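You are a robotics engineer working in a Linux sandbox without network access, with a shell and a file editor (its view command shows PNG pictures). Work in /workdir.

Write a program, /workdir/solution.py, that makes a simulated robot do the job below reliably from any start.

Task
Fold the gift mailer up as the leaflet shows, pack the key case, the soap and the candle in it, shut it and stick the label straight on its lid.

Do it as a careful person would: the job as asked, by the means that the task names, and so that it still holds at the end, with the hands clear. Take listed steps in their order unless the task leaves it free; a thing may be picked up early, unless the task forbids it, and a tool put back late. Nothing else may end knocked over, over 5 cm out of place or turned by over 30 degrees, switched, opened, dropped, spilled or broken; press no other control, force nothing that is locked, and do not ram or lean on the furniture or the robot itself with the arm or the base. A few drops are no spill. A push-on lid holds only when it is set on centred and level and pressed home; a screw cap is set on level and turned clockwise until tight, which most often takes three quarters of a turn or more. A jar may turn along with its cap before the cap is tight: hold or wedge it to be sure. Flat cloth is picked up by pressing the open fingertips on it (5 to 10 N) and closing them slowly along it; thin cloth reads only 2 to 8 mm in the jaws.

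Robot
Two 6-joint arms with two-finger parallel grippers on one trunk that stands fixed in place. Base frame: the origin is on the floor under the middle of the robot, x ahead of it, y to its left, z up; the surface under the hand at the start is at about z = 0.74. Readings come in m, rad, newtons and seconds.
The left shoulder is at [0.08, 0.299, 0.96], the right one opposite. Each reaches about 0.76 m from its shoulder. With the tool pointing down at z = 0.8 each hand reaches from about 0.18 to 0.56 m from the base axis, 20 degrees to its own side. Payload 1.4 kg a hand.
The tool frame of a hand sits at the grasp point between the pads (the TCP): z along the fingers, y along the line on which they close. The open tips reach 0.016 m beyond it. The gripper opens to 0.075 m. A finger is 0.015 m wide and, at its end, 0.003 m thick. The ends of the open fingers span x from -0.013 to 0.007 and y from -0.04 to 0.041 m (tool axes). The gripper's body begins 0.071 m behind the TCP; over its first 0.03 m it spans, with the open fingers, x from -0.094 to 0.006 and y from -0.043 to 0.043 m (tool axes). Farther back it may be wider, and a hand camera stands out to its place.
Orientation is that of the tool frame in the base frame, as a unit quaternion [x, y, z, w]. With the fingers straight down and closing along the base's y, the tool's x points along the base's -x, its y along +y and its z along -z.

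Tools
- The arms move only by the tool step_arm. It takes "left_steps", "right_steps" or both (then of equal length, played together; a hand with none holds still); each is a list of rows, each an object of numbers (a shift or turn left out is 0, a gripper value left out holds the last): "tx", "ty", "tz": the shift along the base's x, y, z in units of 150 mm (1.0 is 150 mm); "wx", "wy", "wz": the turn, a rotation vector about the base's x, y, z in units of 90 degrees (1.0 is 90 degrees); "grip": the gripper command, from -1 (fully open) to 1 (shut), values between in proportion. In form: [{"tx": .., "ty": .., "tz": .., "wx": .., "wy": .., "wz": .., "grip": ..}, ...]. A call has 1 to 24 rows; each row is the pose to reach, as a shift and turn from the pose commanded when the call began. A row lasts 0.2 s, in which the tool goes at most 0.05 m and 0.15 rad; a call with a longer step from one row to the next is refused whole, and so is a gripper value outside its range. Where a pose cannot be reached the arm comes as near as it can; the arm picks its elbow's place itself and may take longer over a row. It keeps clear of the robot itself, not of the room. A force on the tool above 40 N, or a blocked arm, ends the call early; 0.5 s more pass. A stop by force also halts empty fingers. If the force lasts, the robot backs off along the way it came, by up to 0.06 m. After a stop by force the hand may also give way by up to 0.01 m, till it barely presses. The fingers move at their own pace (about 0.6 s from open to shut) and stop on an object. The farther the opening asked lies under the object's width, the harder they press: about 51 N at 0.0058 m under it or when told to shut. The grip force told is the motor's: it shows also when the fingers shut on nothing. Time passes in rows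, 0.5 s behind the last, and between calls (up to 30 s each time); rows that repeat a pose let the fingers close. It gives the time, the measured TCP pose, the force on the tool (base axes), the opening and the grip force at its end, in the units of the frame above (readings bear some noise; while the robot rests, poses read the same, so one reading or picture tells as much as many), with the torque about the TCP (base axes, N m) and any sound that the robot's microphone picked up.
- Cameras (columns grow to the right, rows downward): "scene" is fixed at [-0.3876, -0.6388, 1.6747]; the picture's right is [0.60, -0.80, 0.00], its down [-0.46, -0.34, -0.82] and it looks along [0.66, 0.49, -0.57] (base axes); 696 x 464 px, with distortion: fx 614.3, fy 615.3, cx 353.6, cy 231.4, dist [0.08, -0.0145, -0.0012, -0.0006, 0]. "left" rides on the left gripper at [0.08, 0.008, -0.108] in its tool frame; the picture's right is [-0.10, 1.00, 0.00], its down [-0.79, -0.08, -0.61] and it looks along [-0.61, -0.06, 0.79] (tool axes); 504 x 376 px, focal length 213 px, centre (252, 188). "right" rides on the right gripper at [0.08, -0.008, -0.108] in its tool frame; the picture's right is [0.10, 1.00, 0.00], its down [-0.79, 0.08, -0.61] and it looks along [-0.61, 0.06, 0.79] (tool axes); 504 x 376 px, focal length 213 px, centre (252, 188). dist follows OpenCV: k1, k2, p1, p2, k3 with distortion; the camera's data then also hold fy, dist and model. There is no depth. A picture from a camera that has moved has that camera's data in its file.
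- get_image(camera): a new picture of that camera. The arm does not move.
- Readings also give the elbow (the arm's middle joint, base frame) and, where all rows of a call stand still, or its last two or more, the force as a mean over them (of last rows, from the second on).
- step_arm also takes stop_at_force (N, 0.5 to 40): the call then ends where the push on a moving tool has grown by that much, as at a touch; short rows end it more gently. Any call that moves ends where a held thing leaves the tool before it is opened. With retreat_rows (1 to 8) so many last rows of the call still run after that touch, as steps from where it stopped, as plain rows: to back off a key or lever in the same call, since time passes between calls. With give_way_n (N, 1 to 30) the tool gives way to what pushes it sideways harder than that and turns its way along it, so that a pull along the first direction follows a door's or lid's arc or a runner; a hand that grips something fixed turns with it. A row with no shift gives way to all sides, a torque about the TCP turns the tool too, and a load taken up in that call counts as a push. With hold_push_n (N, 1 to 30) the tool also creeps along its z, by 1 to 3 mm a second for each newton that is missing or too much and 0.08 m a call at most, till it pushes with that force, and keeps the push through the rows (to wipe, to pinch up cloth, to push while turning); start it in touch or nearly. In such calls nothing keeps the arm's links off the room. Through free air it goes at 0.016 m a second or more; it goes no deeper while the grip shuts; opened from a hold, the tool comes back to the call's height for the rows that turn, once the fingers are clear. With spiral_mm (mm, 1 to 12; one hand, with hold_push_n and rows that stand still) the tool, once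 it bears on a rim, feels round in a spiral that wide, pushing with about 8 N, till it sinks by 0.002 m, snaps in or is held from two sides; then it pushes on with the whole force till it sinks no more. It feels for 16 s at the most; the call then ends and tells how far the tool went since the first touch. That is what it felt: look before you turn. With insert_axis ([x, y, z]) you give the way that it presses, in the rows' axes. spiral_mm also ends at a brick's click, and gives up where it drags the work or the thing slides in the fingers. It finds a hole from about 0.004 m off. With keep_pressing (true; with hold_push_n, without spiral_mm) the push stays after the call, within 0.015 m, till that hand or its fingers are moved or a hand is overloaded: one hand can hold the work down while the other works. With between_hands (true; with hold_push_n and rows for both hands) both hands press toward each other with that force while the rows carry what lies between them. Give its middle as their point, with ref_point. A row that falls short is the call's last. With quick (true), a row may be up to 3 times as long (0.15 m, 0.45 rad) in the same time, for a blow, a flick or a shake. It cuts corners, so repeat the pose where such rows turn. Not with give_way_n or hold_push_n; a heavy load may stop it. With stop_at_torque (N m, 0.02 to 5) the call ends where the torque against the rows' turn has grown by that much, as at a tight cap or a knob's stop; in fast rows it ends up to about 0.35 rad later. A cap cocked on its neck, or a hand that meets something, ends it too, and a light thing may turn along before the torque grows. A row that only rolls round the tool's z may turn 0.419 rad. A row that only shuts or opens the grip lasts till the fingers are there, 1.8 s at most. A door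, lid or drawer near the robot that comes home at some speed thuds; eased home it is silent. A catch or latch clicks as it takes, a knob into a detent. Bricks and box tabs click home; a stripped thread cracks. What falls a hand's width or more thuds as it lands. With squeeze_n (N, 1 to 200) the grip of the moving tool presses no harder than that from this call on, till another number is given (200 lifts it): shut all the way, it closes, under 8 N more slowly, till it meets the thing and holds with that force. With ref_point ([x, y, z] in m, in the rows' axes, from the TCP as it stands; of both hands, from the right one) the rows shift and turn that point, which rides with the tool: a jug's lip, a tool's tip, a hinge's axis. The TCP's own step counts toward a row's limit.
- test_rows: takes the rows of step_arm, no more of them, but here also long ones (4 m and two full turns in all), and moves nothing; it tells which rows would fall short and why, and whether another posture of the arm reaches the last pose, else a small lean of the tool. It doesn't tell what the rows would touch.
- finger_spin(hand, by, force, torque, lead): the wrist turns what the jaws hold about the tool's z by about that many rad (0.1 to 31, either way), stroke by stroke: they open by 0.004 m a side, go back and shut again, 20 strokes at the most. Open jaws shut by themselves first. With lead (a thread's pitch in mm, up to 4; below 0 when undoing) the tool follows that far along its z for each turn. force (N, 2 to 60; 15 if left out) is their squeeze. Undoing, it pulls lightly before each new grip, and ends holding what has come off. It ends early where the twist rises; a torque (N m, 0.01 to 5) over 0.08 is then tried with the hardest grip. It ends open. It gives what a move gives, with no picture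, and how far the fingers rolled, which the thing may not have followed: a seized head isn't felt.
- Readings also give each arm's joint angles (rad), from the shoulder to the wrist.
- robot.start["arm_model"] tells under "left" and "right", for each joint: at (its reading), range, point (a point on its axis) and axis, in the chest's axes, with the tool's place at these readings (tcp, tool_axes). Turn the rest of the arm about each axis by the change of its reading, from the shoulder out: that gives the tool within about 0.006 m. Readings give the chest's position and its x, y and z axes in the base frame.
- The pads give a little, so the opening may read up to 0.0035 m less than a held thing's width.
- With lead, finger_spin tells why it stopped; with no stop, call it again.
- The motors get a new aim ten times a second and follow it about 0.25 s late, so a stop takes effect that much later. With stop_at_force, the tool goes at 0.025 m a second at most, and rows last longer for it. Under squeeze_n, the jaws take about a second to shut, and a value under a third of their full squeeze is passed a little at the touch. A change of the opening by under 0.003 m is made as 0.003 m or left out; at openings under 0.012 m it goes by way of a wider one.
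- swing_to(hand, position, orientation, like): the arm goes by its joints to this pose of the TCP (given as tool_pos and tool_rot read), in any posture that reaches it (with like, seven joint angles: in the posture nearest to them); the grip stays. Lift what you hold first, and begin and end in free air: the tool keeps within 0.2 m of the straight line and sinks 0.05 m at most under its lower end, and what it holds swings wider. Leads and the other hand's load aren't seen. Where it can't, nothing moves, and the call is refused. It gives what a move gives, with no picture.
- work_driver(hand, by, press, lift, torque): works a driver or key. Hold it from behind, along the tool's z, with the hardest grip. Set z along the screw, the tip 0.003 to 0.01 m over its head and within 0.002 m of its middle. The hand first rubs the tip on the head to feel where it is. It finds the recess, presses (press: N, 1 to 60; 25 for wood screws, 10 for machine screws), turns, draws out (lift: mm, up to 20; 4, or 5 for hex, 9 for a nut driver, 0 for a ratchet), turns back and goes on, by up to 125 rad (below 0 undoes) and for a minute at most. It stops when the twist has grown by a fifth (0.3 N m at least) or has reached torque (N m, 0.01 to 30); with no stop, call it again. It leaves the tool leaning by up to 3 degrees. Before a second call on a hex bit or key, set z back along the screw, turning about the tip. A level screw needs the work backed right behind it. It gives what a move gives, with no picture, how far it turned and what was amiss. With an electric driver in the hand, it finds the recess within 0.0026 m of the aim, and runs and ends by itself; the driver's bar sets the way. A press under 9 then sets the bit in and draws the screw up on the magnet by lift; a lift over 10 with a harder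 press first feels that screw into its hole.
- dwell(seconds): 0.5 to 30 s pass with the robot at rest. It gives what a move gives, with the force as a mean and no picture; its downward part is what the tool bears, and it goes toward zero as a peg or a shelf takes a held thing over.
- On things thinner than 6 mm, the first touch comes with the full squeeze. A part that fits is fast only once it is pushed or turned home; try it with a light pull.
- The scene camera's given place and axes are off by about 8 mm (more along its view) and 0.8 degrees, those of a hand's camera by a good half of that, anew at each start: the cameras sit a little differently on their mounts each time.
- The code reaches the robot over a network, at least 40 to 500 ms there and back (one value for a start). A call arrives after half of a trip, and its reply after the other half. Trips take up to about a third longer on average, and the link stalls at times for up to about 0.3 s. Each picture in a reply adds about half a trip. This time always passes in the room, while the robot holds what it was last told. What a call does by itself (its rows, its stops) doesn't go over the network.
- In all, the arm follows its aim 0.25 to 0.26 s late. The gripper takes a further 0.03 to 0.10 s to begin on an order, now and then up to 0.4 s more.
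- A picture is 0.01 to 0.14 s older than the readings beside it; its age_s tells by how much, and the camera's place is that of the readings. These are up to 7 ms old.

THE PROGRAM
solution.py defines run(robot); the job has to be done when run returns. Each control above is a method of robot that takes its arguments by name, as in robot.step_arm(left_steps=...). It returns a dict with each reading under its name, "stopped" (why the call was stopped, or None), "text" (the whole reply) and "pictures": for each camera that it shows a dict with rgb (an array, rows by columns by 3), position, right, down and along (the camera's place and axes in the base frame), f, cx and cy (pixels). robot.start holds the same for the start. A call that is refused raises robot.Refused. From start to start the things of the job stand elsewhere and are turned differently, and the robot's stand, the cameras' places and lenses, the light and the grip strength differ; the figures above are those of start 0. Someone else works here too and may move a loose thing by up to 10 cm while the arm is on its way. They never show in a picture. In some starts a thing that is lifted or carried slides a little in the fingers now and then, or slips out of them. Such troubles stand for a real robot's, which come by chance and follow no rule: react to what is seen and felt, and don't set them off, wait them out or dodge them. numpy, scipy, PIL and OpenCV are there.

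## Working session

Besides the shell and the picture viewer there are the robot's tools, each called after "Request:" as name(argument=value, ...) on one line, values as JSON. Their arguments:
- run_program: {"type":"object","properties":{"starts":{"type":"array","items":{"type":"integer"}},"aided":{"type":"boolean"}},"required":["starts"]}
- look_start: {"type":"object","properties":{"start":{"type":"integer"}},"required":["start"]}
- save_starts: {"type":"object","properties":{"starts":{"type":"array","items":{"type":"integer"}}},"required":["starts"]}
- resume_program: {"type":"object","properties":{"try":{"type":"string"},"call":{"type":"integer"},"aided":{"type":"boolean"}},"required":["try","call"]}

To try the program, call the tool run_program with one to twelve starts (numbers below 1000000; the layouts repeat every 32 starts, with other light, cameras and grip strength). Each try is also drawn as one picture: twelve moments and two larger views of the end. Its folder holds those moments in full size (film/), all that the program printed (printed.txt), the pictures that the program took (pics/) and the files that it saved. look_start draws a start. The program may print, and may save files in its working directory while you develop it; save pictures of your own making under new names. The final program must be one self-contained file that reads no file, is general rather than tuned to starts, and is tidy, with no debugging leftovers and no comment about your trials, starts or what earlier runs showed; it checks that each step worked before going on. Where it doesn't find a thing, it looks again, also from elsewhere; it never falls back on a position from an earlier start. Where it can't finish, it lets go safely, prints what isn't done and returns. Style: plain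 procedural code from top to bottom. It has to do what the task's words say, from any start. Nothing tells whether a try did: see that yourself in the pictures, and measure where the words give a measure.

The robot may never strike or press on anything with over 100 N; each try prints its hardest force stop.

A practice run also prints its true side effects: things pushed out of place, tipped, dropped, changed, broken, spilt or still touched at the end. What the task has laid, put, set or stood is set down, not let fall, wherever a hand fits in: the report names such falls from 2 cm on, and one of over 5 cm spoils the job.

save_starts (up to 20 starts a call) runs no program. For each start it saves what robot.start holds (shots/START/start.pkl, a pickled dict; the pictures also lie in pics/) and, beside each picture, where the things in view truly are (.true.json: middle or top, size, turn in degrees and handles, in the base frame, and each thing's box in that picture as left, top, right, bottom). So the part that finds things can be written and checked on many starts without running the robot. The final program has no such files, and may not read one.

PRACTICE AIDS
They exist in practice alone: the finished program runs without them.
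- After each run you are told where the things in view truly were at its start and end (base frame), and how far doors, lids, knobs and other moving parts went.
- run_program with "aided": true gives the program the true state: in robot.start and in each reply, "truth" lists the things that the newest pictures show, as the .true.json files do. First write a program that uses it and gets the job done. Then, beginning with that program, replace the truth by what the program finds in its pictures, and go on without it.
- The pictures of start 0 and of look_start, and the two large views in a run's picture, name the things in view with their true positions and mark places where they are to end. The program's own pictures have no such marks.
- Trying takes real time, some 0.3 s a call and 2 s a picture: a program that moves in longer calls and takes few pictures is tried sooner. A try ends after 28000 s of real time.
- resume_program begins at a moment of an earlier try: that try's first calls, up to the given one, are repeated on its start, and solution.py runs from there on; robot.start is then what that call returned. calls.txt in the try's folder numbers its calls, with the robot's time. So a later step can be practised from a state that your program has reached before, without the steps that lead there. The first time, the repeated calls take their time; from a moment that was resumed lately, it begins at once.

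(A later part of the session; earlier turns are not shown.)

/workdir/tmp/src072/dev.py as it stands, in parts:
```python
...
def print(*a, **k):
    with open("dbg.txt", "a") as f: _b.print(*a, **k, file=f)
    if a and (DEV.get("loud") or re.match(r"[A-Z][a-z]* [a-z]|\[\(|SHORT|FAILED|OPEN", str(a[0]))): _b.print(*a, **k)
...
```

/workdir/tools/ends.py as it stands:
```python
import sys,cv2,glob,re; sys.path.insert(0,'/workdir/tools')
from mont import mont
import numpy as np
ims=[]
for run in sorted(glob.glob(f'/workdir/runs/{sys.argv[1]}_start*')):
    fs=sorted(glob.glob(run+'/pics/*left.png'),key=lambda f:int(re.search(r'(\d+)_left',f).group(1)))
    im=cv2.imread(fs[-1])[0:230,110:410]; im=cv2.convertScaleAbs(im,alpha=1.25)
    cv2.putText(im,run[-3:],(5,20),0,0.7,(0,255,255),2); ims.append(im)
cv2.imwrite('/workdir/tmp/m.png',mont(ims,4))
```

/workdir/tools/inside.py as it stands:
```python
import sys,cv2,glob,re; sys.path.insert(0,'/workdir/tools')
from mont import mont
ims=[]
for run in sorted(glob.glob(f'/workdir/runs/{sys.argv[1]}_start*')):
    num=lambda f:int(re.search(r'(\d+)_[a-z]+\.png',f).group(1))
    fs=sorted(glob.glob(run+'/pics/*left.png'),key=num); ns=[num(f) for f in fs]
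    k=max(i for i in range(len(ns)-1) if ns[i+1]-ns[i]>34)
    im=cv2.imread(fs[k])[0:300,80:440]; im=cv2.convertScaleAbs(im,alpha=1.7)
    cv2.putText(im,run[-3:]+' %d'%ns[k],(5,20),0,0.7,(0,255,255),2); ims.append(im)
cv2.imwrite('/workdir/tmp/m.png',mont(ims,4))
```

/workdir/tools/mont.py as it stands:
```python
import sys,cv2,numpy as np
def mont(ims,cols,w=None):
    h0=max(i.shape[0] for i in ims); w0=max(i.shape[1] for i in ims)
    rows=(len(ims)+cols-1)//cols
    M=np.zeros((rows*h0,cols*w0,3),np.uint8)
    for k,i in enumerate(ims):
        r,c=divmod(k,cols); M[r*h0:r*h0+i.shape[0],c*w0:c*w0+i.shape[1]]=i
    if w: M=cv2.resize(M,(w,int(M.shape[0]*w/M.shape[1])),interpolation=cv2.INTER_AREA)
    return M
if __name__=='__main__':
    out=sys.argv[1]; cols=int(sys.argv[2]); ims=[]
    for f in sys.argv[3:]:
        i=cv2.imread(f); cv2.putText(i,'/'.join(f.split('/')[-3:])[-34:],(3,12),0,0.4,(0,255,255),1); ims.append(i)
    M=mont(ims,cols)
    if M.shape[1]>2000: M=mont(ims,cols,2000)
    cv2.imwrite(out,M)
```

Request:
run_program(starts=[239,240,241,242,243,244,245,246,247,248,249,250], aided=false)

```text
start 239: the program ran to its end; ended at 773 s after 448 calls; force stops 0; side effects: none; picture: runs/074_start239/film.png
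truly, at the start (base frame, m): gift mailer middle [0.358, 0.109, 0.741], turned -122.0 degrees; key case middle [0.294, 0.474, 0.748], turned 132.0 degrees; gift mailer inside top [0.362, 0.107, 0.743], turned -122.0 degrees; soap middle [0.353, 0.351, 0.748], turned 12.0 degrees; candle middle [0.544, 0.344, 0.749], turned -167.0 degrees; label middle [0.463, -0.249, 0.815], turned -119.0 degrees; gift mailer right wall top middle [0.274, -0.028, 0.741], turned to -0.0 degrees (shut 90.0, open 0.0); gift mailer right outer wall middle [0.294, 0.004, 0.741], turned to -0.0 degrees (shut 90.0, open 0.0); gift mailer right inner wall middle [0.254, -0.059, 0.741], turned to -0.0 degrees (shut 90.0, open 0.0); gift mailer right front ear middle [0.23, 0.062, 0.741], turned to -0.0 degrees (shut 90.0, open 0.0); gift mailer right back ear middle [0.374, -0.027, 0.741], turned to 0.0 degrees (shut 90.0, open 0.0); gift mailer left front ear middle [0.343, 0.245, 0.741], turned to -0.0 degrees (shut 90.0, open 0.0); gift mailer front wall middle [0.285, 0.154, 0.741], turned to 0.0 degrees (shut 90.0, open 0.0); gift mailer back wall middle [0.432, 0.064, 0.741], turned to -0.0 degrees (shut 90.0, open 0.0); gift mailer right lid wing middle [0.449, -0.067, 0.741], turned to 0.0 degrees (shut 90.0, open 0.0); gift mailer left wall top middle [0.443, 0.246, 0.741], turned to -0.0 degrees (shut 90.0, open 0.0)
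truly, at the end (base frame, m): label middle [0.449, 0.095, 0.81], turned -66.0 degrees; gift mailer left wall top middle [0.405, 0.192, 0.81], turned to 92.2 degrees (shut 90.0, open 0.0); gift mailer left outer wall middle [0.404, 0.195, 0.776], turned to 89.6 degrees (shut 90.0, open 0.0); cream table lamp middle [0.41, -0.75, 0.777], turned -90.0 degrees; label feeder middle [0.496, -0.267, 0.777], turned -119.0 degrees; gift mailer lid middle [0.44, 0.114, 0.808], turned to 91.5 degrees (shut 90.0, open 0.0)
truly, parts that move: gift mailer right wall top turns from 90 (shut) to 0 (open) degrees: -0 at the start, -0 to 99 on the way, 91.7 at the end; gift mailer right outer wall turns from 90 (shut) to 0 (open) degrees: -0 at the start, -1.4 to 90.5 on the way, 89.6 at the end; gift mailer right inner wall turns from 90 (shut) to 0 (open) degrees: -0 at the start, -0 to 110.1 on the way, 87.7 at the end; gift mailer right front ear turns from 90 (shut) to 0 (open) degrees: -0 at the start, -0 to 171.4 on the way, 89.5 at the end; gift mailer right back ear turns from 90 (shut) to 0 (open) degrees: 0 at the start, -13.4 to 170.8 on the way, 89.5 at the end; gift mailer left front ear turns from 90 (shut) to 0 (open) degrees: -0 at the start, -0 to 172 on the way, 89.4 at the end; gift mailer front wall turns from 90 (shut) to 0 (open) degrees: 0 at the start, -7.8 to 89.6 on the way, 89.3 at the end; gift mailer back wall turns from 90 (shut) to 0 (open) degrees: -0 at the start, -0.1 to 128.6 on the way, 91.1 at the end
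The mailer is folded, packed, shut and labelled.

start 240: the program ran to its end; ended at 857 s after 485 calls; force stops 0; side effects: none; picture: runs/074_start240/film.png
truly, at the start (base frame, m): gift mailer middle [0.463, -0.096, 0.741], turned 30.0 degrees; key case middle [0.395, 0.369, 0.748], turned 85.0 degrees; gift mailer inside top [0.461, -0.093, 0.743], turned 30.0 degrees; soap middle [0.601, 0.339, 0.748], turned 111.0 degrees; candle middle [0.446, 0.258, 0.749], turned -54.0 degrees; label middle [0.383, -0.355, 0.815], turned -90.0 degrees; gift mailer left back ear middle [0.327, -0.078, 0.741], turned to 0.0 degrees (shut 90.0, open 0.0); gift mailer left outer wall middle [0.357, -0.158, 0.741], turned to -0.0 degrees (shut 90.0, open 0.0); gift mailer left wall top middle [0.324, -0.177, 0.741], turned to -0.0 degrees (shut 90.0, open 0.0); gift mailer left lid wing middle [0.289, -0.001, 0.741], turned to 0.0 degrees (shut 90.0, open 0.0); gift mailer left inner wall middle [0.292, -0.196, 0.741], turned to -0.0 degrees (shut 90.0, open 0.0); gift mailer back wall middle [0.419, -0.022, 0.741], turned to -0.0 degrees (shut 90.0, open 0.0); gift mailer lid middle [0.377, 0.051, 0.741], turned to -0.0 degrees (shut 90.0, open 0.0); gift mailer left front ear middle [0.413, -0.223, 0.741], turned to -0.0 degrees (shut 90.0, open 0.0); gift mailer front wall middle [0.506, -0.17, 0.741], turned to 0.0 degrees (shut 90.0, open 0.0); gift mailer tuck flap middle [0.336, 0.121, 0.741], turned to -0.0 degrees (shut 90.0, open 0.0)
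truly, at the end (base frame, m): label middle [0.449, 0.041, 0.811], turned -62.0 degrees; label feeder middle [0.421, -0.355, 0.777], turned -90.0 degrees
truly, parts that move: gift mailer left back ear turns from 90 (shut) to 0 (open) degrees: 0 at the start, -36.1 to 172 on the way, 89.5 at the end; gift mailer left outer wall turns from 90 (shut) to 0 (open) degrees: -0 at the start, -1.4 to 90.8 on the way, 89.6 at the end; gift mailer left wall top turns from 90 (shut) to 0 (open) degrees: -0 at the start, -1.7 to 95.1 on the way, 90.8 at the end; gift mailer left lid wing turns from 90 (shut) to 0 (open) degrees: 0 at the start, -0.4 to 172 on the way, 102.3 at the end; gift mailer left inner wall turns from 90 (shut) to 0 (open) degrees: -0 at the start, -1.9 to 110.4 on the way, 88.6 at the end; gift mailer back wall turns from 90 (shut) to 0 (open) degrees: -0 at the start, -0.1 to 97.2 on the way, 91.1 at the end; gift mailer lid turns from 90 (shut) to 0 (open) degrees: -0 at the start, -9.5 to 91.5 on the way, 91.5 at the end; gift mailer left front ear turns from 90 (shut) to 0 (open) degrees: -0 at the start, -0 to 172 on the way, 89.5 at the end
The mailer is folded, packed, shut and labelled.

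start 241: the program ran to its end; ended at 857 s after 457 calls; force stops 0; side effects: none; picture: runs/074_start241/film.png
truly, at the start (base frame, m): gift mailer middle [0.468, 0.063, 0.741], turned -139.0 degrees; key case middle [0.522, 0.274, 0.748], turned 30.0 degrees; gift mailer inside top [0.47, 0.06, 0.743], turned -139.0 degrees; soap middle [0.443, 0.378, 0.748], turned 22.0 degrees; candle middle [0.413, 0.267, 0.749], turned 1.0 degrees; label middle [0.446, -0.336, 0.815], turned -95.0 degrees; gift mailer right inner wall middle [0.318, -0.067, 0.741], turned to -0.0 degrees (shut 90.0, open 0.0); gift mailer right wall top middle [0.346, -0.042, 0.741], turned to -0.0 degrees (shut 90.0, open 0.0); gift mailer right outer wall middle [0.375, -0.018, 0.741], turned to -0.0 degrees (shut 90.0, open 0.0); gift mailer right back ear middle [0.442, -0.071, 0.741], turned to 0.0 degrees (shut 90.0, open 0.0); gift mailer front wall middle [0.412, 0.128, 0.741], turned to 0.0 degrees (shut 90.0, open 0.0); gift mailer right front ear middle [0.331, 0.056, 0.741], turned to -0.0 degrees (shut 90.0, open 0.0); gift mailer left front ear middle [0.494, 0.197, 0.741], turned to -0.0 degrees (shut 90.0, open 0.0); gift mailer right lid wing middle [0.501, -0.132, 0.741], turned to 0.0 degrees (shut 90.0, open 0.0); gift mailer back wall middle [0.524, -0.002, 0.741], turned to -0.0 degrees (shut 90.0, open 0.0); gift mailer left outer wall middle [0.561, 0.143, 0.741], turned to -0.0 degrees (shut 90.0, open 0.0)
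truly, at the end (base frame, m): label middle [0.444, 0.031, 0.81], turned -62.0 degrees; label feeder middle [0.484, -0.339, 0.777], turned -95.0 degrees; gift mailer left outer wall middle [0.39, 0.127, 0.776], turned to 89.6 degrees (shut 90.0, open 0.0)
truly, parts that move: gift mailer right inner wall turns from 90 (shut) to 0 (open) degrees: -0 at the start, -0 to 111 on the way, 87.7 at the end; gift mailer right wall top turns from 90 (shut) to 0 (open) degrees: -0 at the start, -0 to 99.1 on the way, 91.7 at the end; gift mailer right outer wall turns from 90 (shut) to 0 (open) degrees: -0 at the start, -1.3 to 90.5 on the way, 89.6 at the end; gift mailer right back ear turns from 90 (shut) to 0 (open) degrees: 0 at the start, -25.1 to 166.9 on the way, 89.5 at the end; gift mailer front wall turns from 90 (shut) to 0 (open) degrees: 0 at the start, -5.4 to 89.6 on the way, 89.3 at the end; gift mailer right front ear turns from 90 (shut) to 0 (open) degrees: -0 at the start, -0 to 172 on the way, 89.5 at the end; gift mailer left front ear turns from 90 (shut) to 0 (open) degrees: -0 at the start, -0 to 172 on the way, 89.9 at the end; gift mailer right lid wing turns from 90 (shut) to 0 (open) degrees: 0 at the start, 0 to 172 on the way, 103.1 at the end
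The mailer is folded, packed, shut and labelled.

start 242: the program ran to its end; ended at 759 s after 451 calls; force stops 0; side effects: none; picture: runs/074_start242/film.png
truly, at the start (base frame, m): gift mailer middle [0.457, -0.085, 0.741], turned -44.0 degrees; key case middle [0.525, 0.188, 0.748], turned -87.0 degrees; gift mailer inside top [0.46, -0.082, 0.743], turned -44.0 degrees; soap middle [0.395, 0.202, 0.748], turned -121.0 degrees; candle middle [0.408, 0.318, 0.749], turned 171.0 degrees; label middle [0.521, -0.437, 0.815], turned -88.0 degrees; gift mailer front wall middle [0.397, -0.146, 0.741], turned to 0.0 degrees (shut 90.0, open 0.0); gift mailer left front ear middle [0.321, -0.07, 0.741], turned to -0.0 degrees (shut 90.0, open 0.0); gift mailer left inner wall middle [0.315, 0.053, 0.741], turned to -0.0 degrees (shut 90.0, open 0.0); gift mailer right front ear middle [0.475, -0.221, 0.741], turned to -0.0 degrees (shut 90.0, open 0.0); gift mailer left wall top middle [0.342, 0.027, 0.741], turned to -0.0 degrees (shut 90.0, open 0.0); gift mailer left outer wall middle [0.369, 0.001, 0.741], turned to -0.0 degrees (shut 90.0, open 0.0); gift mailer left back ear middle [0.439, 0.051, 0.741], turned to 0.0 degrees (shut 90.0, open 0.0); gift mailer right outer wall middle [0.545, -0.171, 0.741], turned to -0.0 degrees (shut 90.0, open 0.0); gift mailer left lid wing middle [0.502, 0.108, 0.741], turned to 0.0 degrees (shut 90.0, open 0.0); gift mailer right wall top middle [0.572, -0.198, 0.741], turned to -0.0 degrees (shut 90.0, open 0.0)
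truly, at the end (base frame, m): label middle [0.453, 0.042, 0.81], turned -67.0 degrees; label feeder middle [0.558, -0.435, 0.777], turned -87.0 degrees; gift mailer left wall top middle [0.41, 0.137, 0.81], turned to 91.8 degrees (shut 90.0, open 0.0); gift mailer left outer wall middle [0.408, 0.14, 0.776], turned to 89.6 degrees (shut 90.0, open 0.0); gift mailer left lid wing middle [0.417, 0.126, 0.784], turned to 102.3 degrees (shut 90.0, open 0.0)
truly, parts that move: gift mailer front wall turns from 90 (shut) to 0 (open) degrees: 0 at the start, -5.6 to 89.6 on the way, 89.3 at the end; gift mailer left front ear turns from 90 (shut) to 0 (open) degrees: -0 at the start, -0 to 172 on the way, 89.5 at the end; gift mailer left inner wall turns from 90 (shut) to 0 (open) degrees: -0 at the start, -2.6 to 109.6 on the way, 87.6 at the end; gift mailer right front ear turns from 90 (shut) to 0 (open) degrees: -0 at the start, -0 to 172 on the way, 90 at the end; gift mailer left wall top turns from 90 (shut) to 0 (open) degrees: -0 at the start, -2.4 to 98.6 on the way, 91.8 at the end; gift mailer left outer wall turns from 90 (shut) to 0 (open) degrees: -0 at the start, -1.4 to 90.6 on the way, 89.6 at the end; gift mailer left back ear turns from 90 (shut) to 0 (open) degrees: 0 at the start, -46.4 to 172 on the way, 89.5 at the end; gift mailer right outer wall turns from 90 (shut) to 0 (open) degrees: -0 at the start, -1.4 to 90.5 on the way, 89.6 at the end
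The mailer is folded, packed, shut and labelled.

start 243: the program ran to its end; ended at 845 s after 504 calls; force stops 0; side effects: none; picture: runs/074_start243/film.png
truly, at the start (base frame, m): gift mailer middle [0.361, 0.072, 0.741], turned -133.0 degrees; key case middle [0.305, 0.404, 0.748], turned 79.0 degrees; gift mailer inside top [0.364, 0.069, 0.743], turned -133.0 degrees; soap middle [0.299, 0.292, 0.748], turned -121.0 degrees; candle middle [0.564, 0.305, 0.749], turned -82.0 degrees; label middle [0.45, -0.269, 0.815], turned -59.0 degrees; gift mailer right outer wall middle [0.277, -0.018, 0.741], turned to -0.0 degrees (shut 90.0, open 0.0); gift mailer right wall top middle [0.251, -0.046, 0.741], turned to -0.0 degrees (shut 90.0, open 0.0); gift mailer right inner wall middle [0.226, -0.073, 0.741], turned to -0.0 degrees (shut 90.0, open 0.0); gift mailer right front ear middle [0.226, 0.051, 0.741], turned to -0.0 degrees (shut 90.0, open 0.0); gift mailer right back ear middle [0.35, -0.064, 0.741], turned to 0.0 degrees (shut 90.0, open 0.0); gift mailer front wall middle [0.299, 0.13, 0.741], turned to 0.0 degrees (shut 90.0, open 0.0); gift mailer back wall middle [0.424, 0.013, 0.741], turned to -0.0 degrees (shut 90.0, open 0.0); gift mailer right lid wing middle [0.416, -0.119, 0.741], turned to 0.0 degrees (shut 90.0, open 0.0); gift mailer lid middle [0.486, -0.044, 0.741], turned to -0.0 degrees (shut 90.0, open 0.0); gift mailer left front ear middle [0.373, 0.208, 0.741], turned to -0.0 degrees (shut 90.0, open 0.0)
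truly, at the end (base frame, m): label middle [0.453, 0.11, 0.81], turned -63.0 degrees; gift mailer left wall top middle [0.403, 0.205, 0.81], turned to 91.4 degrees (shut 90.0, open 0.0); gift mailer left inner wall middle [0.405, 0.202, 0.777], turned to 88.0 degrees (shut 90.0, open 0.0); label feeder middle [0.483, -0.249, 0.777], turned -59.0 degrees; cream table lamp middle [0.46, -0.75, 0.777], turned -90.0 degrees; gift mailer lid middle [0.442, 0.13, 0.808], turned to 91.5 degrees (shut 90.0, open 0.0); gift mailer front wall middle [0.395, 0.106, 0.776], turned to 89.3 degrees (shut 90.0, open 0.0); gift mailer tuck flap middle [0.398, 0.107, 0.775], turned to 88.1 degrees (shut 90.0, open 0.0)
truly, parts that move: gift mailer right outer wall turns from 90 (shut) to 0 (open) degrees: -0 at the start, -1.4 to 90.5 on the way, 89.6 at the end; gift mailer right wall top turns from 90 (shut) to 0 (open) degrees: -0 at the start, -0 to 99 on the way, 92 at the end; gift mailer right inner wall turns from 90 (shut) to 0 (open) degrees: -0 at the start, -0 to 110 on the way, 87.4 at the end; gift mailer right front ear turns from 90 (shut) to 0 (open) degrees: -0 at the start, -0 to 168.2 on the way, 89.5 at the end; gift mailer right back ear turns from 90 (shut) to 0 (open) degrees: 0 at the start, -22.3 to 172 on the way, 89.9 at the end; gift mailer front wall turns from 90 (shut) to 0 (open) degrees: 0 at the start, -3.5 to 89.6 on the way, 89.3 at the end; gift mailer back wall turns from 90 (shut) to 0 (open) degrees: -0 at the start, -0.2 to 96.6 on the way, 91.1 at the end; gift mailer right lid wing turns from 90 (shut) to 0 (open) degrees: 0 at the start, 0 to 172 on the way, 103.1 at the end
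The mailer is folded, packed, shut and labelled.

start 244: the program ran to its end; ended at 744 s after 444 calls; force stops 0; side effects: none; picture: runs/074_start244/film.png
truly, at the start (base frame, m): gift mailer middle [0.398, -0.003, 0.741], turned -112.0 degrees; key case middle [0.644, 0.333, 0.748], turned 51.0 degrees; gift mailer inside top [0.402, -0.004, 0.743], turned -112.0 degrees; soap middle [0.573, 0.223, 0.748], turned -123.0 degrees; candle middle [0.351, 0.306, 0.749], turned -173.0 degrees; label middle [0.383, -0.386, 0.815], turned -112.0 degrees; gift mailer right front ear middle [0.279, -0.07, 0.741], turned to -0.0 degrees (shut 90.0, open 0.0); gift mailer right outer wall middle [0.352, -0.117, 0.741], turned to -0.0 degrees (shut 90.0, open 0.0); gift mailer right wall top middle [0.337, -0.152, 0.741], turned to -0.0 degrees (shut 90.0, open 0.0); gift mailer right inner wall middle [0.323, -0.186, 0.741], turned to -0.0 degrees (shut 90.0, open 0.0); gift mailer front wall middle [0.319, 0.03, 0.741], turned to 0.0 degrees (shut 90.0, open 0.0); gift mailer right back ear middle [0.436, -0.134, 0.741], turned to 0.0 degrees (shut 90.0, open 0.0); gift mailer back wall middle [0.478, -0.035, 0.741], turned to -0.0 degrees (shut 90.0, open 0.0); gift mailer right lid wing middle [0.517, -0.162, 0.741], turned to 0.0 degrees (shut 90.0, open 0.0); gift mailer left front ear middle [0.361, 0.129, 0.741], turned to -0.0 degrees (shut 90.0, open 0.0); gift mailer left outer wall middle [0.445, 0.111, 0.741], turned to -0.0 degrees (shut 90.0, open 0.0)
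truly, at the end (base frame, m): label middle [0.453, 0.044, 0.81], turned -65.0 degrees; label feeder middle [0.418, -0.4, 0.777], turned -112.0 degrees; gift mailer left outer wall middle [0.404, 0.145, 0.776], turned to 89.6 degrees (shut 90.0, open 0.0)
truly, parts that move: gift mailer right front ear turns from 90 (shut) to 0 (open) degrees: -0 at the start, -0 to 172 on the way, 89.5 at the end; gift mailer right outer wall turns from 90 (shut) to 0 (open) degrees: -0 at the start, -1.3 to 90.5 on the way, 89.6 at the end; gift mailer right wall top turns from 90 (shut) to 0 (open) degrees: -0 at the start, -0 to 99 on the way, 91.8 at the end; gift mailer right inner wall turns from 90 (shut) to 0 (open) degrees: -0 at the start, -0 to 112.1 on the way, 87.6 at the end; gift mailer front wall turns from 90 (shut) to 0 (open) degrees: 0 at the start, -2.1 to 89.6 on the way, 89.3 at the end; gift mailer right back ear turns from 90 (shut) to 0 (open) degrees: 0 at the start, -27.3 to 166 on the way, 89.8 at the end; gift mailer back wall turns from 90 (shut) to 0 (open) degrees: -0 at the start, -0.1 to 92.7 on the way, 91.1 at the end; gift mailer right lid wing turns from 90 (shut) to 0 (open) degrees: 0 at the start, 0 to 172 on the way, 103.1 at the end
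The mailer is folded, packed, shut and labelled.

start 245: the program ran to its end; ended at 735 s after 401 calls; force stops 0; side effects: none; picture: runs/074_start245/film.png
truly, at the start (base frame, m): gift mailer middle [0.354, -0.015, 0.741], turned -85.0 degrees; key case middle [0.286, 0.32, 0.748], turned 12.0 degrees; gift mailer inside top [0.358, -0.015, 0.743], turned -85.0 degrees; soap middle [0.503, 0.262, 0.748], turned -178.0 degrees; candle middle [0.386, 0.45, 0.749], turned 45.0 degrees; label middle [0.471, -0.338, 0.815], turned -76.0 degrees; gift mailer front wall middle [0.269, -0.022, 0.741], turned to 0.0 degrees (shut 90.0, open 0.0); gift mailer left inner wall middle [0.338, 0.182, 0.741], turned to -0.0 degrees (shut 90.0, open 0.0); gift mailer left wall top middle [0.341, 0.145, 0.741], turned to -0.0 degrees (shut 90.0, open 0.0); gift mailer right front ear middle [0.279, -0.129, 0.741], turned to -0.0 degrees (shut 90.0, open 0.0); gift mailer left outer wall middle [0.344, 0.108, 0.741], turned to -0.0 degrees (shut 90.0, open 0.0); gift mailer left front ear middle [0.261, 0.086, 0.741], turned to -0.0 degrees (shut 90.0, open 0.0); gift mailer right outer wall middle [0.364, -0.138, 0.741], turned to -0.0 degrees (shut 90.0, open 0.0); gift mailer left back ear middle [0.43, 0.099, 0.741], turned to 0.0 degrees (shut 90.0, open 0.0); gift mailer right wall top middle [0.367, -0.175, 0.741], turned to -0.0 degrees (shut 90.0, open 0.0); gift mailer back wall middle [0.44, -0.008, 0.741], turned to -0.0 degrees (shut 90.0, open 0.0)
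truly, at the end (base frame, m): label middle [0.447, 0.038, 0.81], turned -65.0 degrees; label feeder middle [0.507, -0.329, 0.777], turned -76.0 degrees; cream table lamp middle [0.41, -0.75, 0.777], turned -90.0 degrees; gift mailer left wall top middle [0.402, 0.133, 0.81], turned to 91.6 degrees (shut 90.0, open 0.0); gift mailer left outer wall middle [0.4, 0.136, 0.776], turned to 89.6 degrees (shut 90.0, open 0.0); gift mailer left inner wall middle [0.403, 0.129, 0.777], turned to 87.8 degrees (shut 90.0, open 0.0)
truly, parts that move: gift mailer front wall turns from 90 (shut) to 0 (open) degrees: 0 at the start, -8.8 to 89.6 on the way, 89.3 at the end; gift mailer left inner wall turns from 90 (shut) to 0 (open) degrees: -0 at the start, -2.3 to 109 on the way, 87.8 at the end; gift mailer left wall top turns from 90 (shut) to 0 (open) degrees: -0 at the start, -2.2 to 94.3 on the way, 91.6 at the end; gift mailer right front ear turns from 90 (shut) to 0 (open) degrees: -0 at the start, -0 to 172 on the way, 89.5 at the end; gift mailer left outer wall turns from 90 (shut) to 0 (open) degrees: -0 at the start, -1.3 to 90.6 on the way, 89.6 at the end; gift mailer left front ear turns from 90 (shut) to 0 (open) degrees: -0 at the start, -0 to 172 on the way, 89.5 at the end; gift mailer right outer wall turns from 90 (shut) to 0 (open) degrees: -0 at the start, -1.4 to 90.5 on the way, 89.6 at the end; gift mailer left back ear turns from 90 (shut) to 0 (open) degrees: 0 at the start, -28 to 153.3 on the way, 89.5 at the end
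The mailer is folded, packed, shut and labelled.

start 246: the program ran to its end; ended at 811 s after 432 calls; force stops 0; side effects: none; picture: runs/074_start246/film.png
truly, at the start (base frame, m): gift mailer middle [0.424, -0.115, 0.741], turned -84.0 degrees; key case middle [0.311, 0.151, 0.748], turned -135.0 degrees; gift mailer inside top [0.428, -0.115, 0.743], turned -84.0 degrees; soap middle [0.307, 0.279, 0.748], turned -88.0 degrees; candle middle [0.451, 0.224, 0.749], turned -50.0 degrees; label middle [0.447, -0.43, 0.815], turned -99.0 degrees; gift mailer front wall middle [0.339, -0.123, 0.741], turned to 0.0 degrees (shut 90.0, open 0.0); gift mailer right front ear middle [0.35, -0.231, 0.741], turned to -0.0 degrees (shut 90.0, open 0.0); gift mailer left front ear middle [0.329, -0.016, 0.741], turned to -0.0 degrees (shut 90.0, open 0.0); gift mailer right outer wall middle [0.436, -0.238, 0.741], turned to -0.0 degrees (shut 90.0, open 0.0); gift mailer left inner wall middle [0.405, 0.082, 0.741], turned to -0.0 degrees (shut 90.0, open 0.0); gift mailer left wall top middle [0.408, 0.045, 0.741], turned to -0.0 degrees (shut 90.0, open 0.0); gift mailer left outer wall middle [0.412, 0.007, 0.741], turned to -0.0 degrees (shut 90.0, open 0.0); gift mailer right wall top middle [0.439, -0.275, 0.741], turned to -0.0 degrees (shut 90.0, open 0.0); gift mailer right inner wall middle [0.443, -0.312, 0.741], turned to -0.0 degrees (shut 90.0, open 0.0); gift mailer back wall middle [0.51, -0.107, 0.741], turned to -0.0 degrees (shut 90.0, open 0.0)
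truly, at the end (base frame, m): label middle [0.454, 0.04, 0.81], turned -66.0 degrees; label feeder middle [0.484, -0.436, 0.777], turned -99.0 degrees
truly, parts that move: gift mailer front wall turns from 90 (shut) to 0 (open) degrees: 0 at the start, -5.2 to 90 on the way, 89.3 at the end; gift mailer right front ear turns from 90 (shut) to 0 (open) degrees: -0 at the start, -0 to 172 on the way, 89.5 at the end; gift mailer left front ear turns from 90 (shut) to 0 (open) degrees: -0 at the start, -3 to 172 on the way, 89.7 at the end; gift mailer right outer wall turns from 90 (shut) to 0 (open) degrees: -0 at the start, -1.4 to 90.5 on the way, 89.6 at the end; gift mailer left inner wall turns from 90 (shut) to 0 (open) degrees: -0 at the start, -2.5 to 109.3 on the way, 87.1 at the end; gift mailer left wall top turns from 90 (shut) to 0 (open) degrees: -0 at the start, -2.4 to 98.8 on the way, 92.3 at the end; gift mailer left outer wall turns from 90 (shut) to 0 (open) degrees: -0 at the start, -1.3 to 90.5 on the way, 89.6 at the end; gift mailer right wall top turns from 90 (shut) to 0 (open) degrees: -0 at the start, -0 to 98.9 on the way, 92.5 at the end
The mailer is folded, packed, shut and labelled.

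start 247: the program ran to its end; ended at 867 s after 422 calls; force stops 0; side effects: none; picture: runs/074_start247/film.png
truly, at the start (base frame, m): gift mailer middle [0.378, 0.056, 0.741], turned -115.0 degrees; key case middle [0.343, 0.363, 0.748], turned -119.0 degrees; gift mailer inside top [0.382, 0.054, 0.743], turned -115.0 degrees; soap middle [0.447, 0.462, 0.748], turned 143.0 degrees; candle middle [0.515, 0.32, 0.749], turned 93.0 degrees; label middle [0.417, -0.253, 0.815], turned -74.0 degrees; label feeder middle [0.453, -0.242, 0.777], turned -74.0 degrees; gift mailer left front ear middle [0.348, 0.189, 0.741], turned to -0.0 degrees (shut 90.0, open 0.0); gift mailer left wall top middle [0.447, 0.201, 0.741], turned to -0.0 degrees (shut 90.0, open 0.0); gift mailer front wall middle [0.301, 0.092, 0.741], turned to 0.0 degrees (shut 90.0, open 0.0); gift mailer left inner wall middle [0.463, 0.235, 0.741], turned to -0.0 degrees (shut 90.0, open 0.0); gift mailer left outer wall middle [0.431, 0.167, 0.741], turned to -0.0 degrees (shut 90.0, open 0.0); gift mailer right inner wall middle [0.294, -0.123, 0.741], turned to -0.0 degrees (shut 90.0, open 0.0); gift mailer right wall top middle [0.31, -0.09, 0.741], turned to -0.0 degrees (shut 90.0, open 0.0); gift mailer left back ear middle [0.501, 0.117, 0.741], turned to 0.0 degrees (shut 90.0, open 0.0); gift mailer right front ear middle [0.256, -0.006, 0.741], turned to -0.0 degrees (shut 90.0, open 0.0)
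truly, at the end (base frame, m): gift mailer middle [0.45, 0.132, 0.741], turned -62.0 degrees; label middle [0.462, 0.111, 0.81], turned -63.0 degrees; gift mailer left wall top middle [0.41, 0.207, 0.81], turned to 91.5 degrees (shut 90.0, open 0.0); gift mailer left outer wall middle [0.409, 0.21, 0.776], turned to 89.6 degrees (shut 90.0, open 0.0); label feeder middle [0.453, -0.242, 0.777], turned -74.0 degrees; gift mailer left inner wall middle [0.412, 0.203, 0.777], turned to 87.9 degrees (shut 90.0, open 0.0); cream table lamp middle [0.46, -0.7, 0.777], turned -90.0 degrees; gift mailer lid middle [0.451, 0.132, 0.808], turned to 91.5 degrees (shut 90.0, open 0.0); gift mailer front wall middle [0.404, 0.107, 0.776], turned to 89.3 degrees (shut 90.0, open 0.0); gift mailer tuck flap middle [0.407, 0.109, 0.775], turned to 88.1 degrees (shut 90.0, open 0.0)
truly, parts that move: gift mailer left front ear turns from 90 (shut) to 0 (open) degrees: -0 at the start, -0 to 172 on the way, 90 at the end; gift mailer left wall top turns from 90 (shut) to 0 (open) degrees: -0 at the start, -2.2 to 95.2 on the way, 91.5 at the end; gift mailer front wall turns from 90 (shut) to 0 (open) degrees: 0 at the start, -4 to 89.6 on the way, 89.3 at the end; gift mailer left inner wall turns from 90 (shut) to 0 (open) degrees: -0 at the start, -2.3 to 108.6 on the way, 87.9 at the end; gift mailer left outer wall turns from 90 (shut) to 0 (open) degrees: -0 at the start, -1.4 to 90.7 on the way, 89.6 at the end; gift mailer right inner wall turns from 90 (shut) to 0 (open) degrees: -0 at the start, -0 to 110 on the way, 87.9 at the end; gift mailer right wall top turns from 90 (shut) to 0 (open) degrees: -0 at the start, -0 to 99 on the way, 91.5 at the end; gift mailer left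 back ear turns from 90 (shut) to 0 (open) degrees: 0 at the start, -39.9 to 172 on the way, 89.9 at the end
The mailer is folded, packed, shut and labelled.

start 248: the program ran to its end; ended at 764 s after 437 calls; force stops 0; side effects: none; picture: runs/074_start248/film.png
truly, at the start (base frame, m): gift mailer middle [0.465, -0.065, 0.741], turned -67.0 degrees; key case middle [0.355, 0.302, 0.748], turned 34.0 degrees; gift mailer inside top [0.469, -0.063, 0.743], turned -67.0 degrees; soap middle [0.362, 0.453, 0.748], turned 96.0 degrees; candle middle [0.525, 0.272, 0.749], turned 109.0 degrees; label middle [0.369, -0.358, 0.815], turned -61.0 degrees; label feeder middle [0.402, -0.339, 0.777], turned -61.0 degrees; gift mailer right front ear middle [0.43, -0.197, 0.741], turned to -0.0 degrees (shut 90.0, open 0.0); gift mailer right inner wall middle [0.544, -0.247, 0.741], turned to -0.0 degrees (shut 90.0, open 0.0); gift mailer right wall top middle [0.529, -0.213, 0.741], turned to -0.0 degrees (shut 90.0, open 0.0); gift mailer right outer wall middle [0.514, -0.178, 0.741], turned to -0.0 degrees (shut 90.0, open 0.0); gift mailer front wall middle [0.387, -0.099, 0.741], turned to 0.0 degrees (shut 90.0, open 0.0); cream table lamp middle [0.51, -0.75, 0.777], turned -90.0 degrees
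truly, at the end (base frame, m): label middle [0.454, 0.045, 0.81], turned -64.0 degrees; label feeder middle [0.402, -0.339, 0.777], turned -61.0 degrees; gift mailer left wall top middle [0.408, 0.14, 0.81], turned to 91.8 degrees (shut 90.0, open 0.0); gift mailer left outer wall middle [0.406, 0.143, 0.776], turned to 89.6 degrees (shut 90.0, open 0.0)
truly, parts that move: gift mailer right front ear turns from 90 (shut) to 0 (open) degrees: -0 at the start, -0 to 172 on the way, 89.9 at the end; gift mailer right inner wall turns from 90 (shut) to 0 (open) degrees: -0 at the start, -0 to 99.6 on the way, 87.1 at the end; gift mailer right wall top turns from 90 (shut) to 0 (open) degrees: -0 at the start, -0 to 98.9 on the way, 92.3 at the end; gift mailer right outer wall turns from 90 (shut) to 0 (open) degrees: -0 at the start, -1.4 to 90.5 on the way, 89.6 at the end; gift mailer front wall turns from 90 (shut) to 0 (open) degrees: 0 at the start, -5.7 to 89.6 on the way, 89.3 at the end; gift mailer left inner wall turns from 90 (shut) to 0 (open) degrees: -0 at the start, -2 to 110.9 on the way, 87.5 at the end; gift mailer left wall top turns from 90 (shut) to 0 (open) degrees: -0 at the start, -1.8 to 98.8 on the way, 91.8 at the end; gift mailer left outer wall turns from 90 (shut) to 0 (open) degrees: -0 at the start, -1.3 to 90.6 on the way, 89.6 at the end
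The mailer is folded, packed, shut and labelled.

start 249: the program ran to its end; ended at 855 s after 469 calls; force stops 0; side effects: none; picture: runs/074_start249/film.png
truly, at the start (base frame, m): gift mailer middle [0.392, 0.065, 0.741], turned -148.0 degrees; key case middle [0.42, 0.372, 0.748], turned -119.0 degrees; gift mailer inside top [0.394, 0.061, 0.743], turned -148.0 degrees; soap middle [0.493, 0.497, 0.748], turned 45.0 degrees; candle middle [0.508, 0.273, 0.749], turned 72.0 degrees; label middle [0.269, -0.258, 0.815], turned -89.0 degrees; label feeder middle [0.307, -0.257, 0.777], turned -89.0 degrees; gift mailer right lid wing middle [0.396, -0.134, 0.741], turned to 0.0 degrees (shut 90.0, open 0.0); gift mailer right back ear middle [0.346, -0.064, 0.741], turned to 0.0 degrees (shut 90.0, open 0.0); cream table lamp middle [0.46, -0.7, 0.777], turned -90.0 degrees; gift mailer tuck flap middle [0.526, -0.148, 0.741], turned to -0.0 degrees (shut 90.0, open 0.0); gift mailer right inner wall middle [0.224, -0.041, 0.741], turned to -0.0 degrees (shut 90.0, open 0.0); gift mailer lid middle [0.483, -0.079, 0.741], turned to -0.0 degrees (shut 90.0, open 0.0); gift mailer right wall top middle [0.256, -0.021, 0.741], turned to -0.0 degrees (shut 90.0, open 0.0); gift mailer right outer wall middle [0.288, -0.001, 0.741], turned to -0.0 degrees (shut 90.0, open 0.0); gift mailer back wall middle [0.438, -0.008, 0.741], turned to -0.0 degrees (shut 90.0, open 0.0)
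truly, at the end (base frame, m): label middle [0.456, 0.078, 0.81], turned -65.0 degrees; label feeder middle [0.307, -0.257, 0.777], turned -89.0 degrees; gift mailer left wall top middle [0.411, 0.174, 0.81], turned to 91.6 degrees (shut 90.0, open 0.0); cream table lamp middle [0.46, -0.7, 0.777], turned -90.0 degrees; gift mailer left outer wall middle [0.41, 0.177, 0.776], turned to 89.6 degrees (shut 90.0, open 0.0); gift mailer left lid wing middle [0.419, 0.162, 0.784], turned to 102.5 degrees (shut 90.0, open 0.0)
truly, parts that move: gift mailer right lid wing turns from 90 (shut) to 0 (open) degrees: 0 at the start, 0 to 172 on the way, 103.1 at the end; gift mailer right back ear turns from 90 (shut) to 0 (open) degrees: 0 at the start, -14.8 to 172 on the way, 90 at the end; gift mailer tuck flap turns from 90 (shut) to 0 (open) degrees: -0 at the start, -0 to 114.6 on the way, 88.1 at the end; gift mailer right inner wall turns from 90 (shut) to 0 (open) degrees: -0 at the start, -0 to 110.3 on the way, 87.5 at the end; gift mailer lid turns from 90 (shut) to 0 (open) degrees: -0 at the start, -9.4 to 91.5 on the way, 91.5 at the end; gift mailer right wall top turns from 90 (shut) to 0 (open) degrees: -0 at the start, -0 to 99 on the way, 91.9 at the end; gift mailer right outer wall turns from 90 (shut) to 0 (open) degrees: -0 at the start, -1.3 to 90.5 on the way, 89.6 at the end; gift mailer back wall turns from 90 (shut) to 0 (open) degrees: -0 at the start, -0 to 96.3 on the way, 91.1 at the end
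The mailer is folded, packed, shut and labelled.

start 250: the program ran to its end; ended at 846 s after 458 calls; force stops 0; side effects: none; picture: runs/074_start250/film.png
truly, at the start (base frame, m): gift mailer middle [0.459, -0.051, 0.741], turned -14.0 degrees; key case middle [0.605, 0.233, 0.748], turned 132.0 degrees; gift mailer inside top [0.46, -0.047, 0.743], turned -14.0 degrees; soap middle [0.583, 0.386, 0.748], turned 147.0 degrees; candle middle [0.451, 0.36, 0.749], turned 86.0 degrees; label middle [0.463, -0.405, 0.815], turned -86.0 degrees; label feeder middle [0.501, -0.402, 0.777], turned -86.0 degrees; gift mailer left front ear middle [0.335, -0.108, 0.741], turned to -0.0 degrees (shut 90.0, open 0.0); gift mailer front wall middle [0.439, -0.134, 0.741], turned to 0.0 degrees (shut 90.0, open 0.0); gift mailer right front ear middle [0.544, -0.159, 0.741], turned to -0.0 degrees (shut 90.0, open 0.0); gift mailer left lid wing middle [0.4, 0.138, 0.741], turned to 0.0 degrees (shut 90.0, open 0.0)
truly, at the end (base frame, m): label middle [0.446, 0.039, 0.81], turned -63.0 degrees; label feeder middle [0.501, -0.402, 0.777], turned -86.0 degrees; gift mailer left wall top middle [0.398, 0.133, 0.81], turned to 92.4 degrees (shut 90.0, open 0.0); gift mailer left outer wall middle [0.397, 0.136, 0.776], turned to 89.6 degrees (shut 90.0, open 0.0)
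truly, parts that move: gift mailer left front ear turns from 90 (shut) to 0 (open) degrees: -0 at the start, -0 to 172 on the way, 89.6 at the end; gift mailer front wall turns from 90 (shut) to 0 (open) degrees: 0 at the start, -3.3 to 89.6 on the way, 89.3 at the end; gift mailer right front ear turns from 90 (shut) to 0 (open) degrees: -0 at the start, -0 to 172 on the way, 90 at the end; gift mailer left lid wing turns from 90 (shut) to 0 (open) degrees: 0 at the start, -0.6 to 172 on the way, 102.5 at the end; gift mailer left back ear turns from 90 (shut) to 0 (open) degrees: 0 at the start, -52.4 to 172 on the way, 89.7 at the end; gift mailer back wall turns from 90 (shut) to 0 (open) degrees: -0 at the start, -0 to 96 on the way, 91.1 at the end; gift mailer lid turns from 90 (shut) to 0 (open) degrees: -0 at the start, -9.7 to 91.5 on the way, 91.5 at the end; gift mailer left outer wall turns from 90 (shut) to 0 (open) degrees: -0 at the start, -1.3 to 90.5 on the way, 89.6 at the end
The mailer is folded, packed, shut and labelled.
```

```bash
cd /workdir && python3 tools/ends.py 074 && cp tmp/m.png tmp/m1.png && python3 tools/inside.py 074 && cp tmp/m.png tmp/m2.png && cmp solution.py tmp/solution072.py && echo same; cat runs/072_start*/printed.txt runs/074_start*/printed.txt | sort | uniq -c; ls runs/074_start243; python3 - <<'EOF'
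import glob,re
for run in sorted(glob.glob('/workdir/runs/072_start*')+glob.glob('/workdir/runs/074_start*')):
    seq=sorted((int(m.group(1)),m.group(2)) for f in glob.glob(run+'/pics/*.png') for m in [re.search(r'(\d+)_([a-z]+)\.png',f)])
    print(run[-3:],''.join(c[0] for n,c in seq))
EOF
```

```text
same
     24 The mailer is folded, packed, shut and labelled.
calls.txt
film
film.png
pics
printed.txt
solution.py
224 lrsslllrrrlrllllllslrsrllsrslssrslslslsrsrsrsrllsrllsrllsrsrsrsllrlrslrrssllsll
228 lrsslllrrrlrllllllslrsrlslrsrllsrslssrslslslsrsrsrsrllsrlllllsrllsrsrsrsllrlrslrrssllsll
229 lrsslllrrrlrlllllllslrsrllsrslssrslslslsrsrsrsrllsrllsrllsrsrsrsllrlrslrrssllsll
230 lrsslllrrrlrsrllllllllslrslrslrsrllsrslssrslslslsrsrsrsrlllllsrllsrllsrsrsrsllrlrslrrssllsll
231 lrsslllrrrlrllllllslrsrllsrslssrslslslsrsrsrsrllsrllsrllsrsrsrsllrlrslrrssllsll
232 lrsslllrrrlrlllslrslrslrsrlslrslrslrslrslrslrslrslrslrsrlslrsrlslrsrllsrslssrslslslsrsrsrsrllsrllsrllsrsrsrsllrlrslrrssllsll
233 lrsslllrrrlrsllllllllslrsrllsrslssrslslslsrsrsrsrllsrllsrllsrsrsrsllrlrslrrssllsll
234 lrsslllrrrlrlllllllslrslrslrsrllsrslssrslslslsrsrsrsrllsrllsrllsrsrsrsllrlrslrrssllsll
235 lrsslllrrrlrllllllllslrslrslrsrllsrslssrslslslsrsrsrsrllsrllsrllsrsrsrsllrlrslrrssllsll
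236 lrsslllrrrlrlllllllslrsrlslrslrslrsrlslrslrslrsrlslrsrlslrsrllsrslssrslslslsrsrsrsrllsrllsrllsrsrsrsllrlrslrrssllsll
237 lrsslllrrrlrllllllllslrsrlslrsrllsrslssrslslslsrsrsrsrllsrllsrllsrsrsrsllrlrslrrssllsll
238 lrsslllrrrlrlllllllslrslrslrsrllsrslssrslslslsrsrsrsrllsrllsrllsrsrsrsllrlrslrrssllsll
239 lrsslllrrrlrllllllslrslrslrsrllsrslssrslslslslsrsrsrsrllsrllsrllsrsrsrsllrlrslrrssllsll
240 lrsslllrrrlrlllllllllllslrslrslrsrlslrsrlslrsrllsrslssrslslslsrsrsrsrllsrllsrllsrsrsrsllrlrslrrssllsll
241 lrsslllrrrlrllllllllslrslrslrslrslrsrllsrslssrslslslsrsrsrsrllsrllsrllsrsrsrsllrlrslrrssllsll
242 lrsslllrrrlrllllllllllslrsrlslrsrllsrslssrslslslsrsrsrsrllsrllsrllsrsrsrsllrlrslrrssllsll
243 lrsslllrrrlrllllllllllllllslrslrslrslrslrslrslrsrllsrslssrslslslslsrsrsrsrllsrllsrllsrsrsrsllrlrslrrssllsll
244 lrsslllrrrlrllllllllllslrslrslrsrllsrslssrslslslsrsrsrsrllsrllsrllsrsrsrsllrlrslrrssllsll
245 lrsslllrrrlrlllllslrsrllsrslssrslslslsrsrsrsrllsrllsrllsrsrsrsllrlrslrrssllsll
246 lrsslllrrrlrlllllllslrsrllsrslssrslslslsrsrsrsrlllllsrllsrllsrsrsrsllrlrslrrssllsll
247 lrsslllrrrlrllllllslrslrslrsrllsrslssrslslslsrsrsrsrllsrllsrllsrsrsrsllrlrslrrssllsll
248 lrsslllrrrlrlllllslrslrslrslrslrsrlslrsrllsrslssrslslslsrsrsrsrllsrllsrllsrsrsrsllrlrslrrssllsll
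249 lrsslllrrrlrsllllllllslrslrslrslrslrslrslrsrllsrslssrslslslsrsrsrsrllsrllsrllsrsrsrsllrlrslrrssllsll
250 lrsslllrrrlrllllllllslrsrlslrsrlslrsrllsrslssrslslslsrsrsrsrllsrllsrllsrsrsrsllrlrslrrssllsll
```

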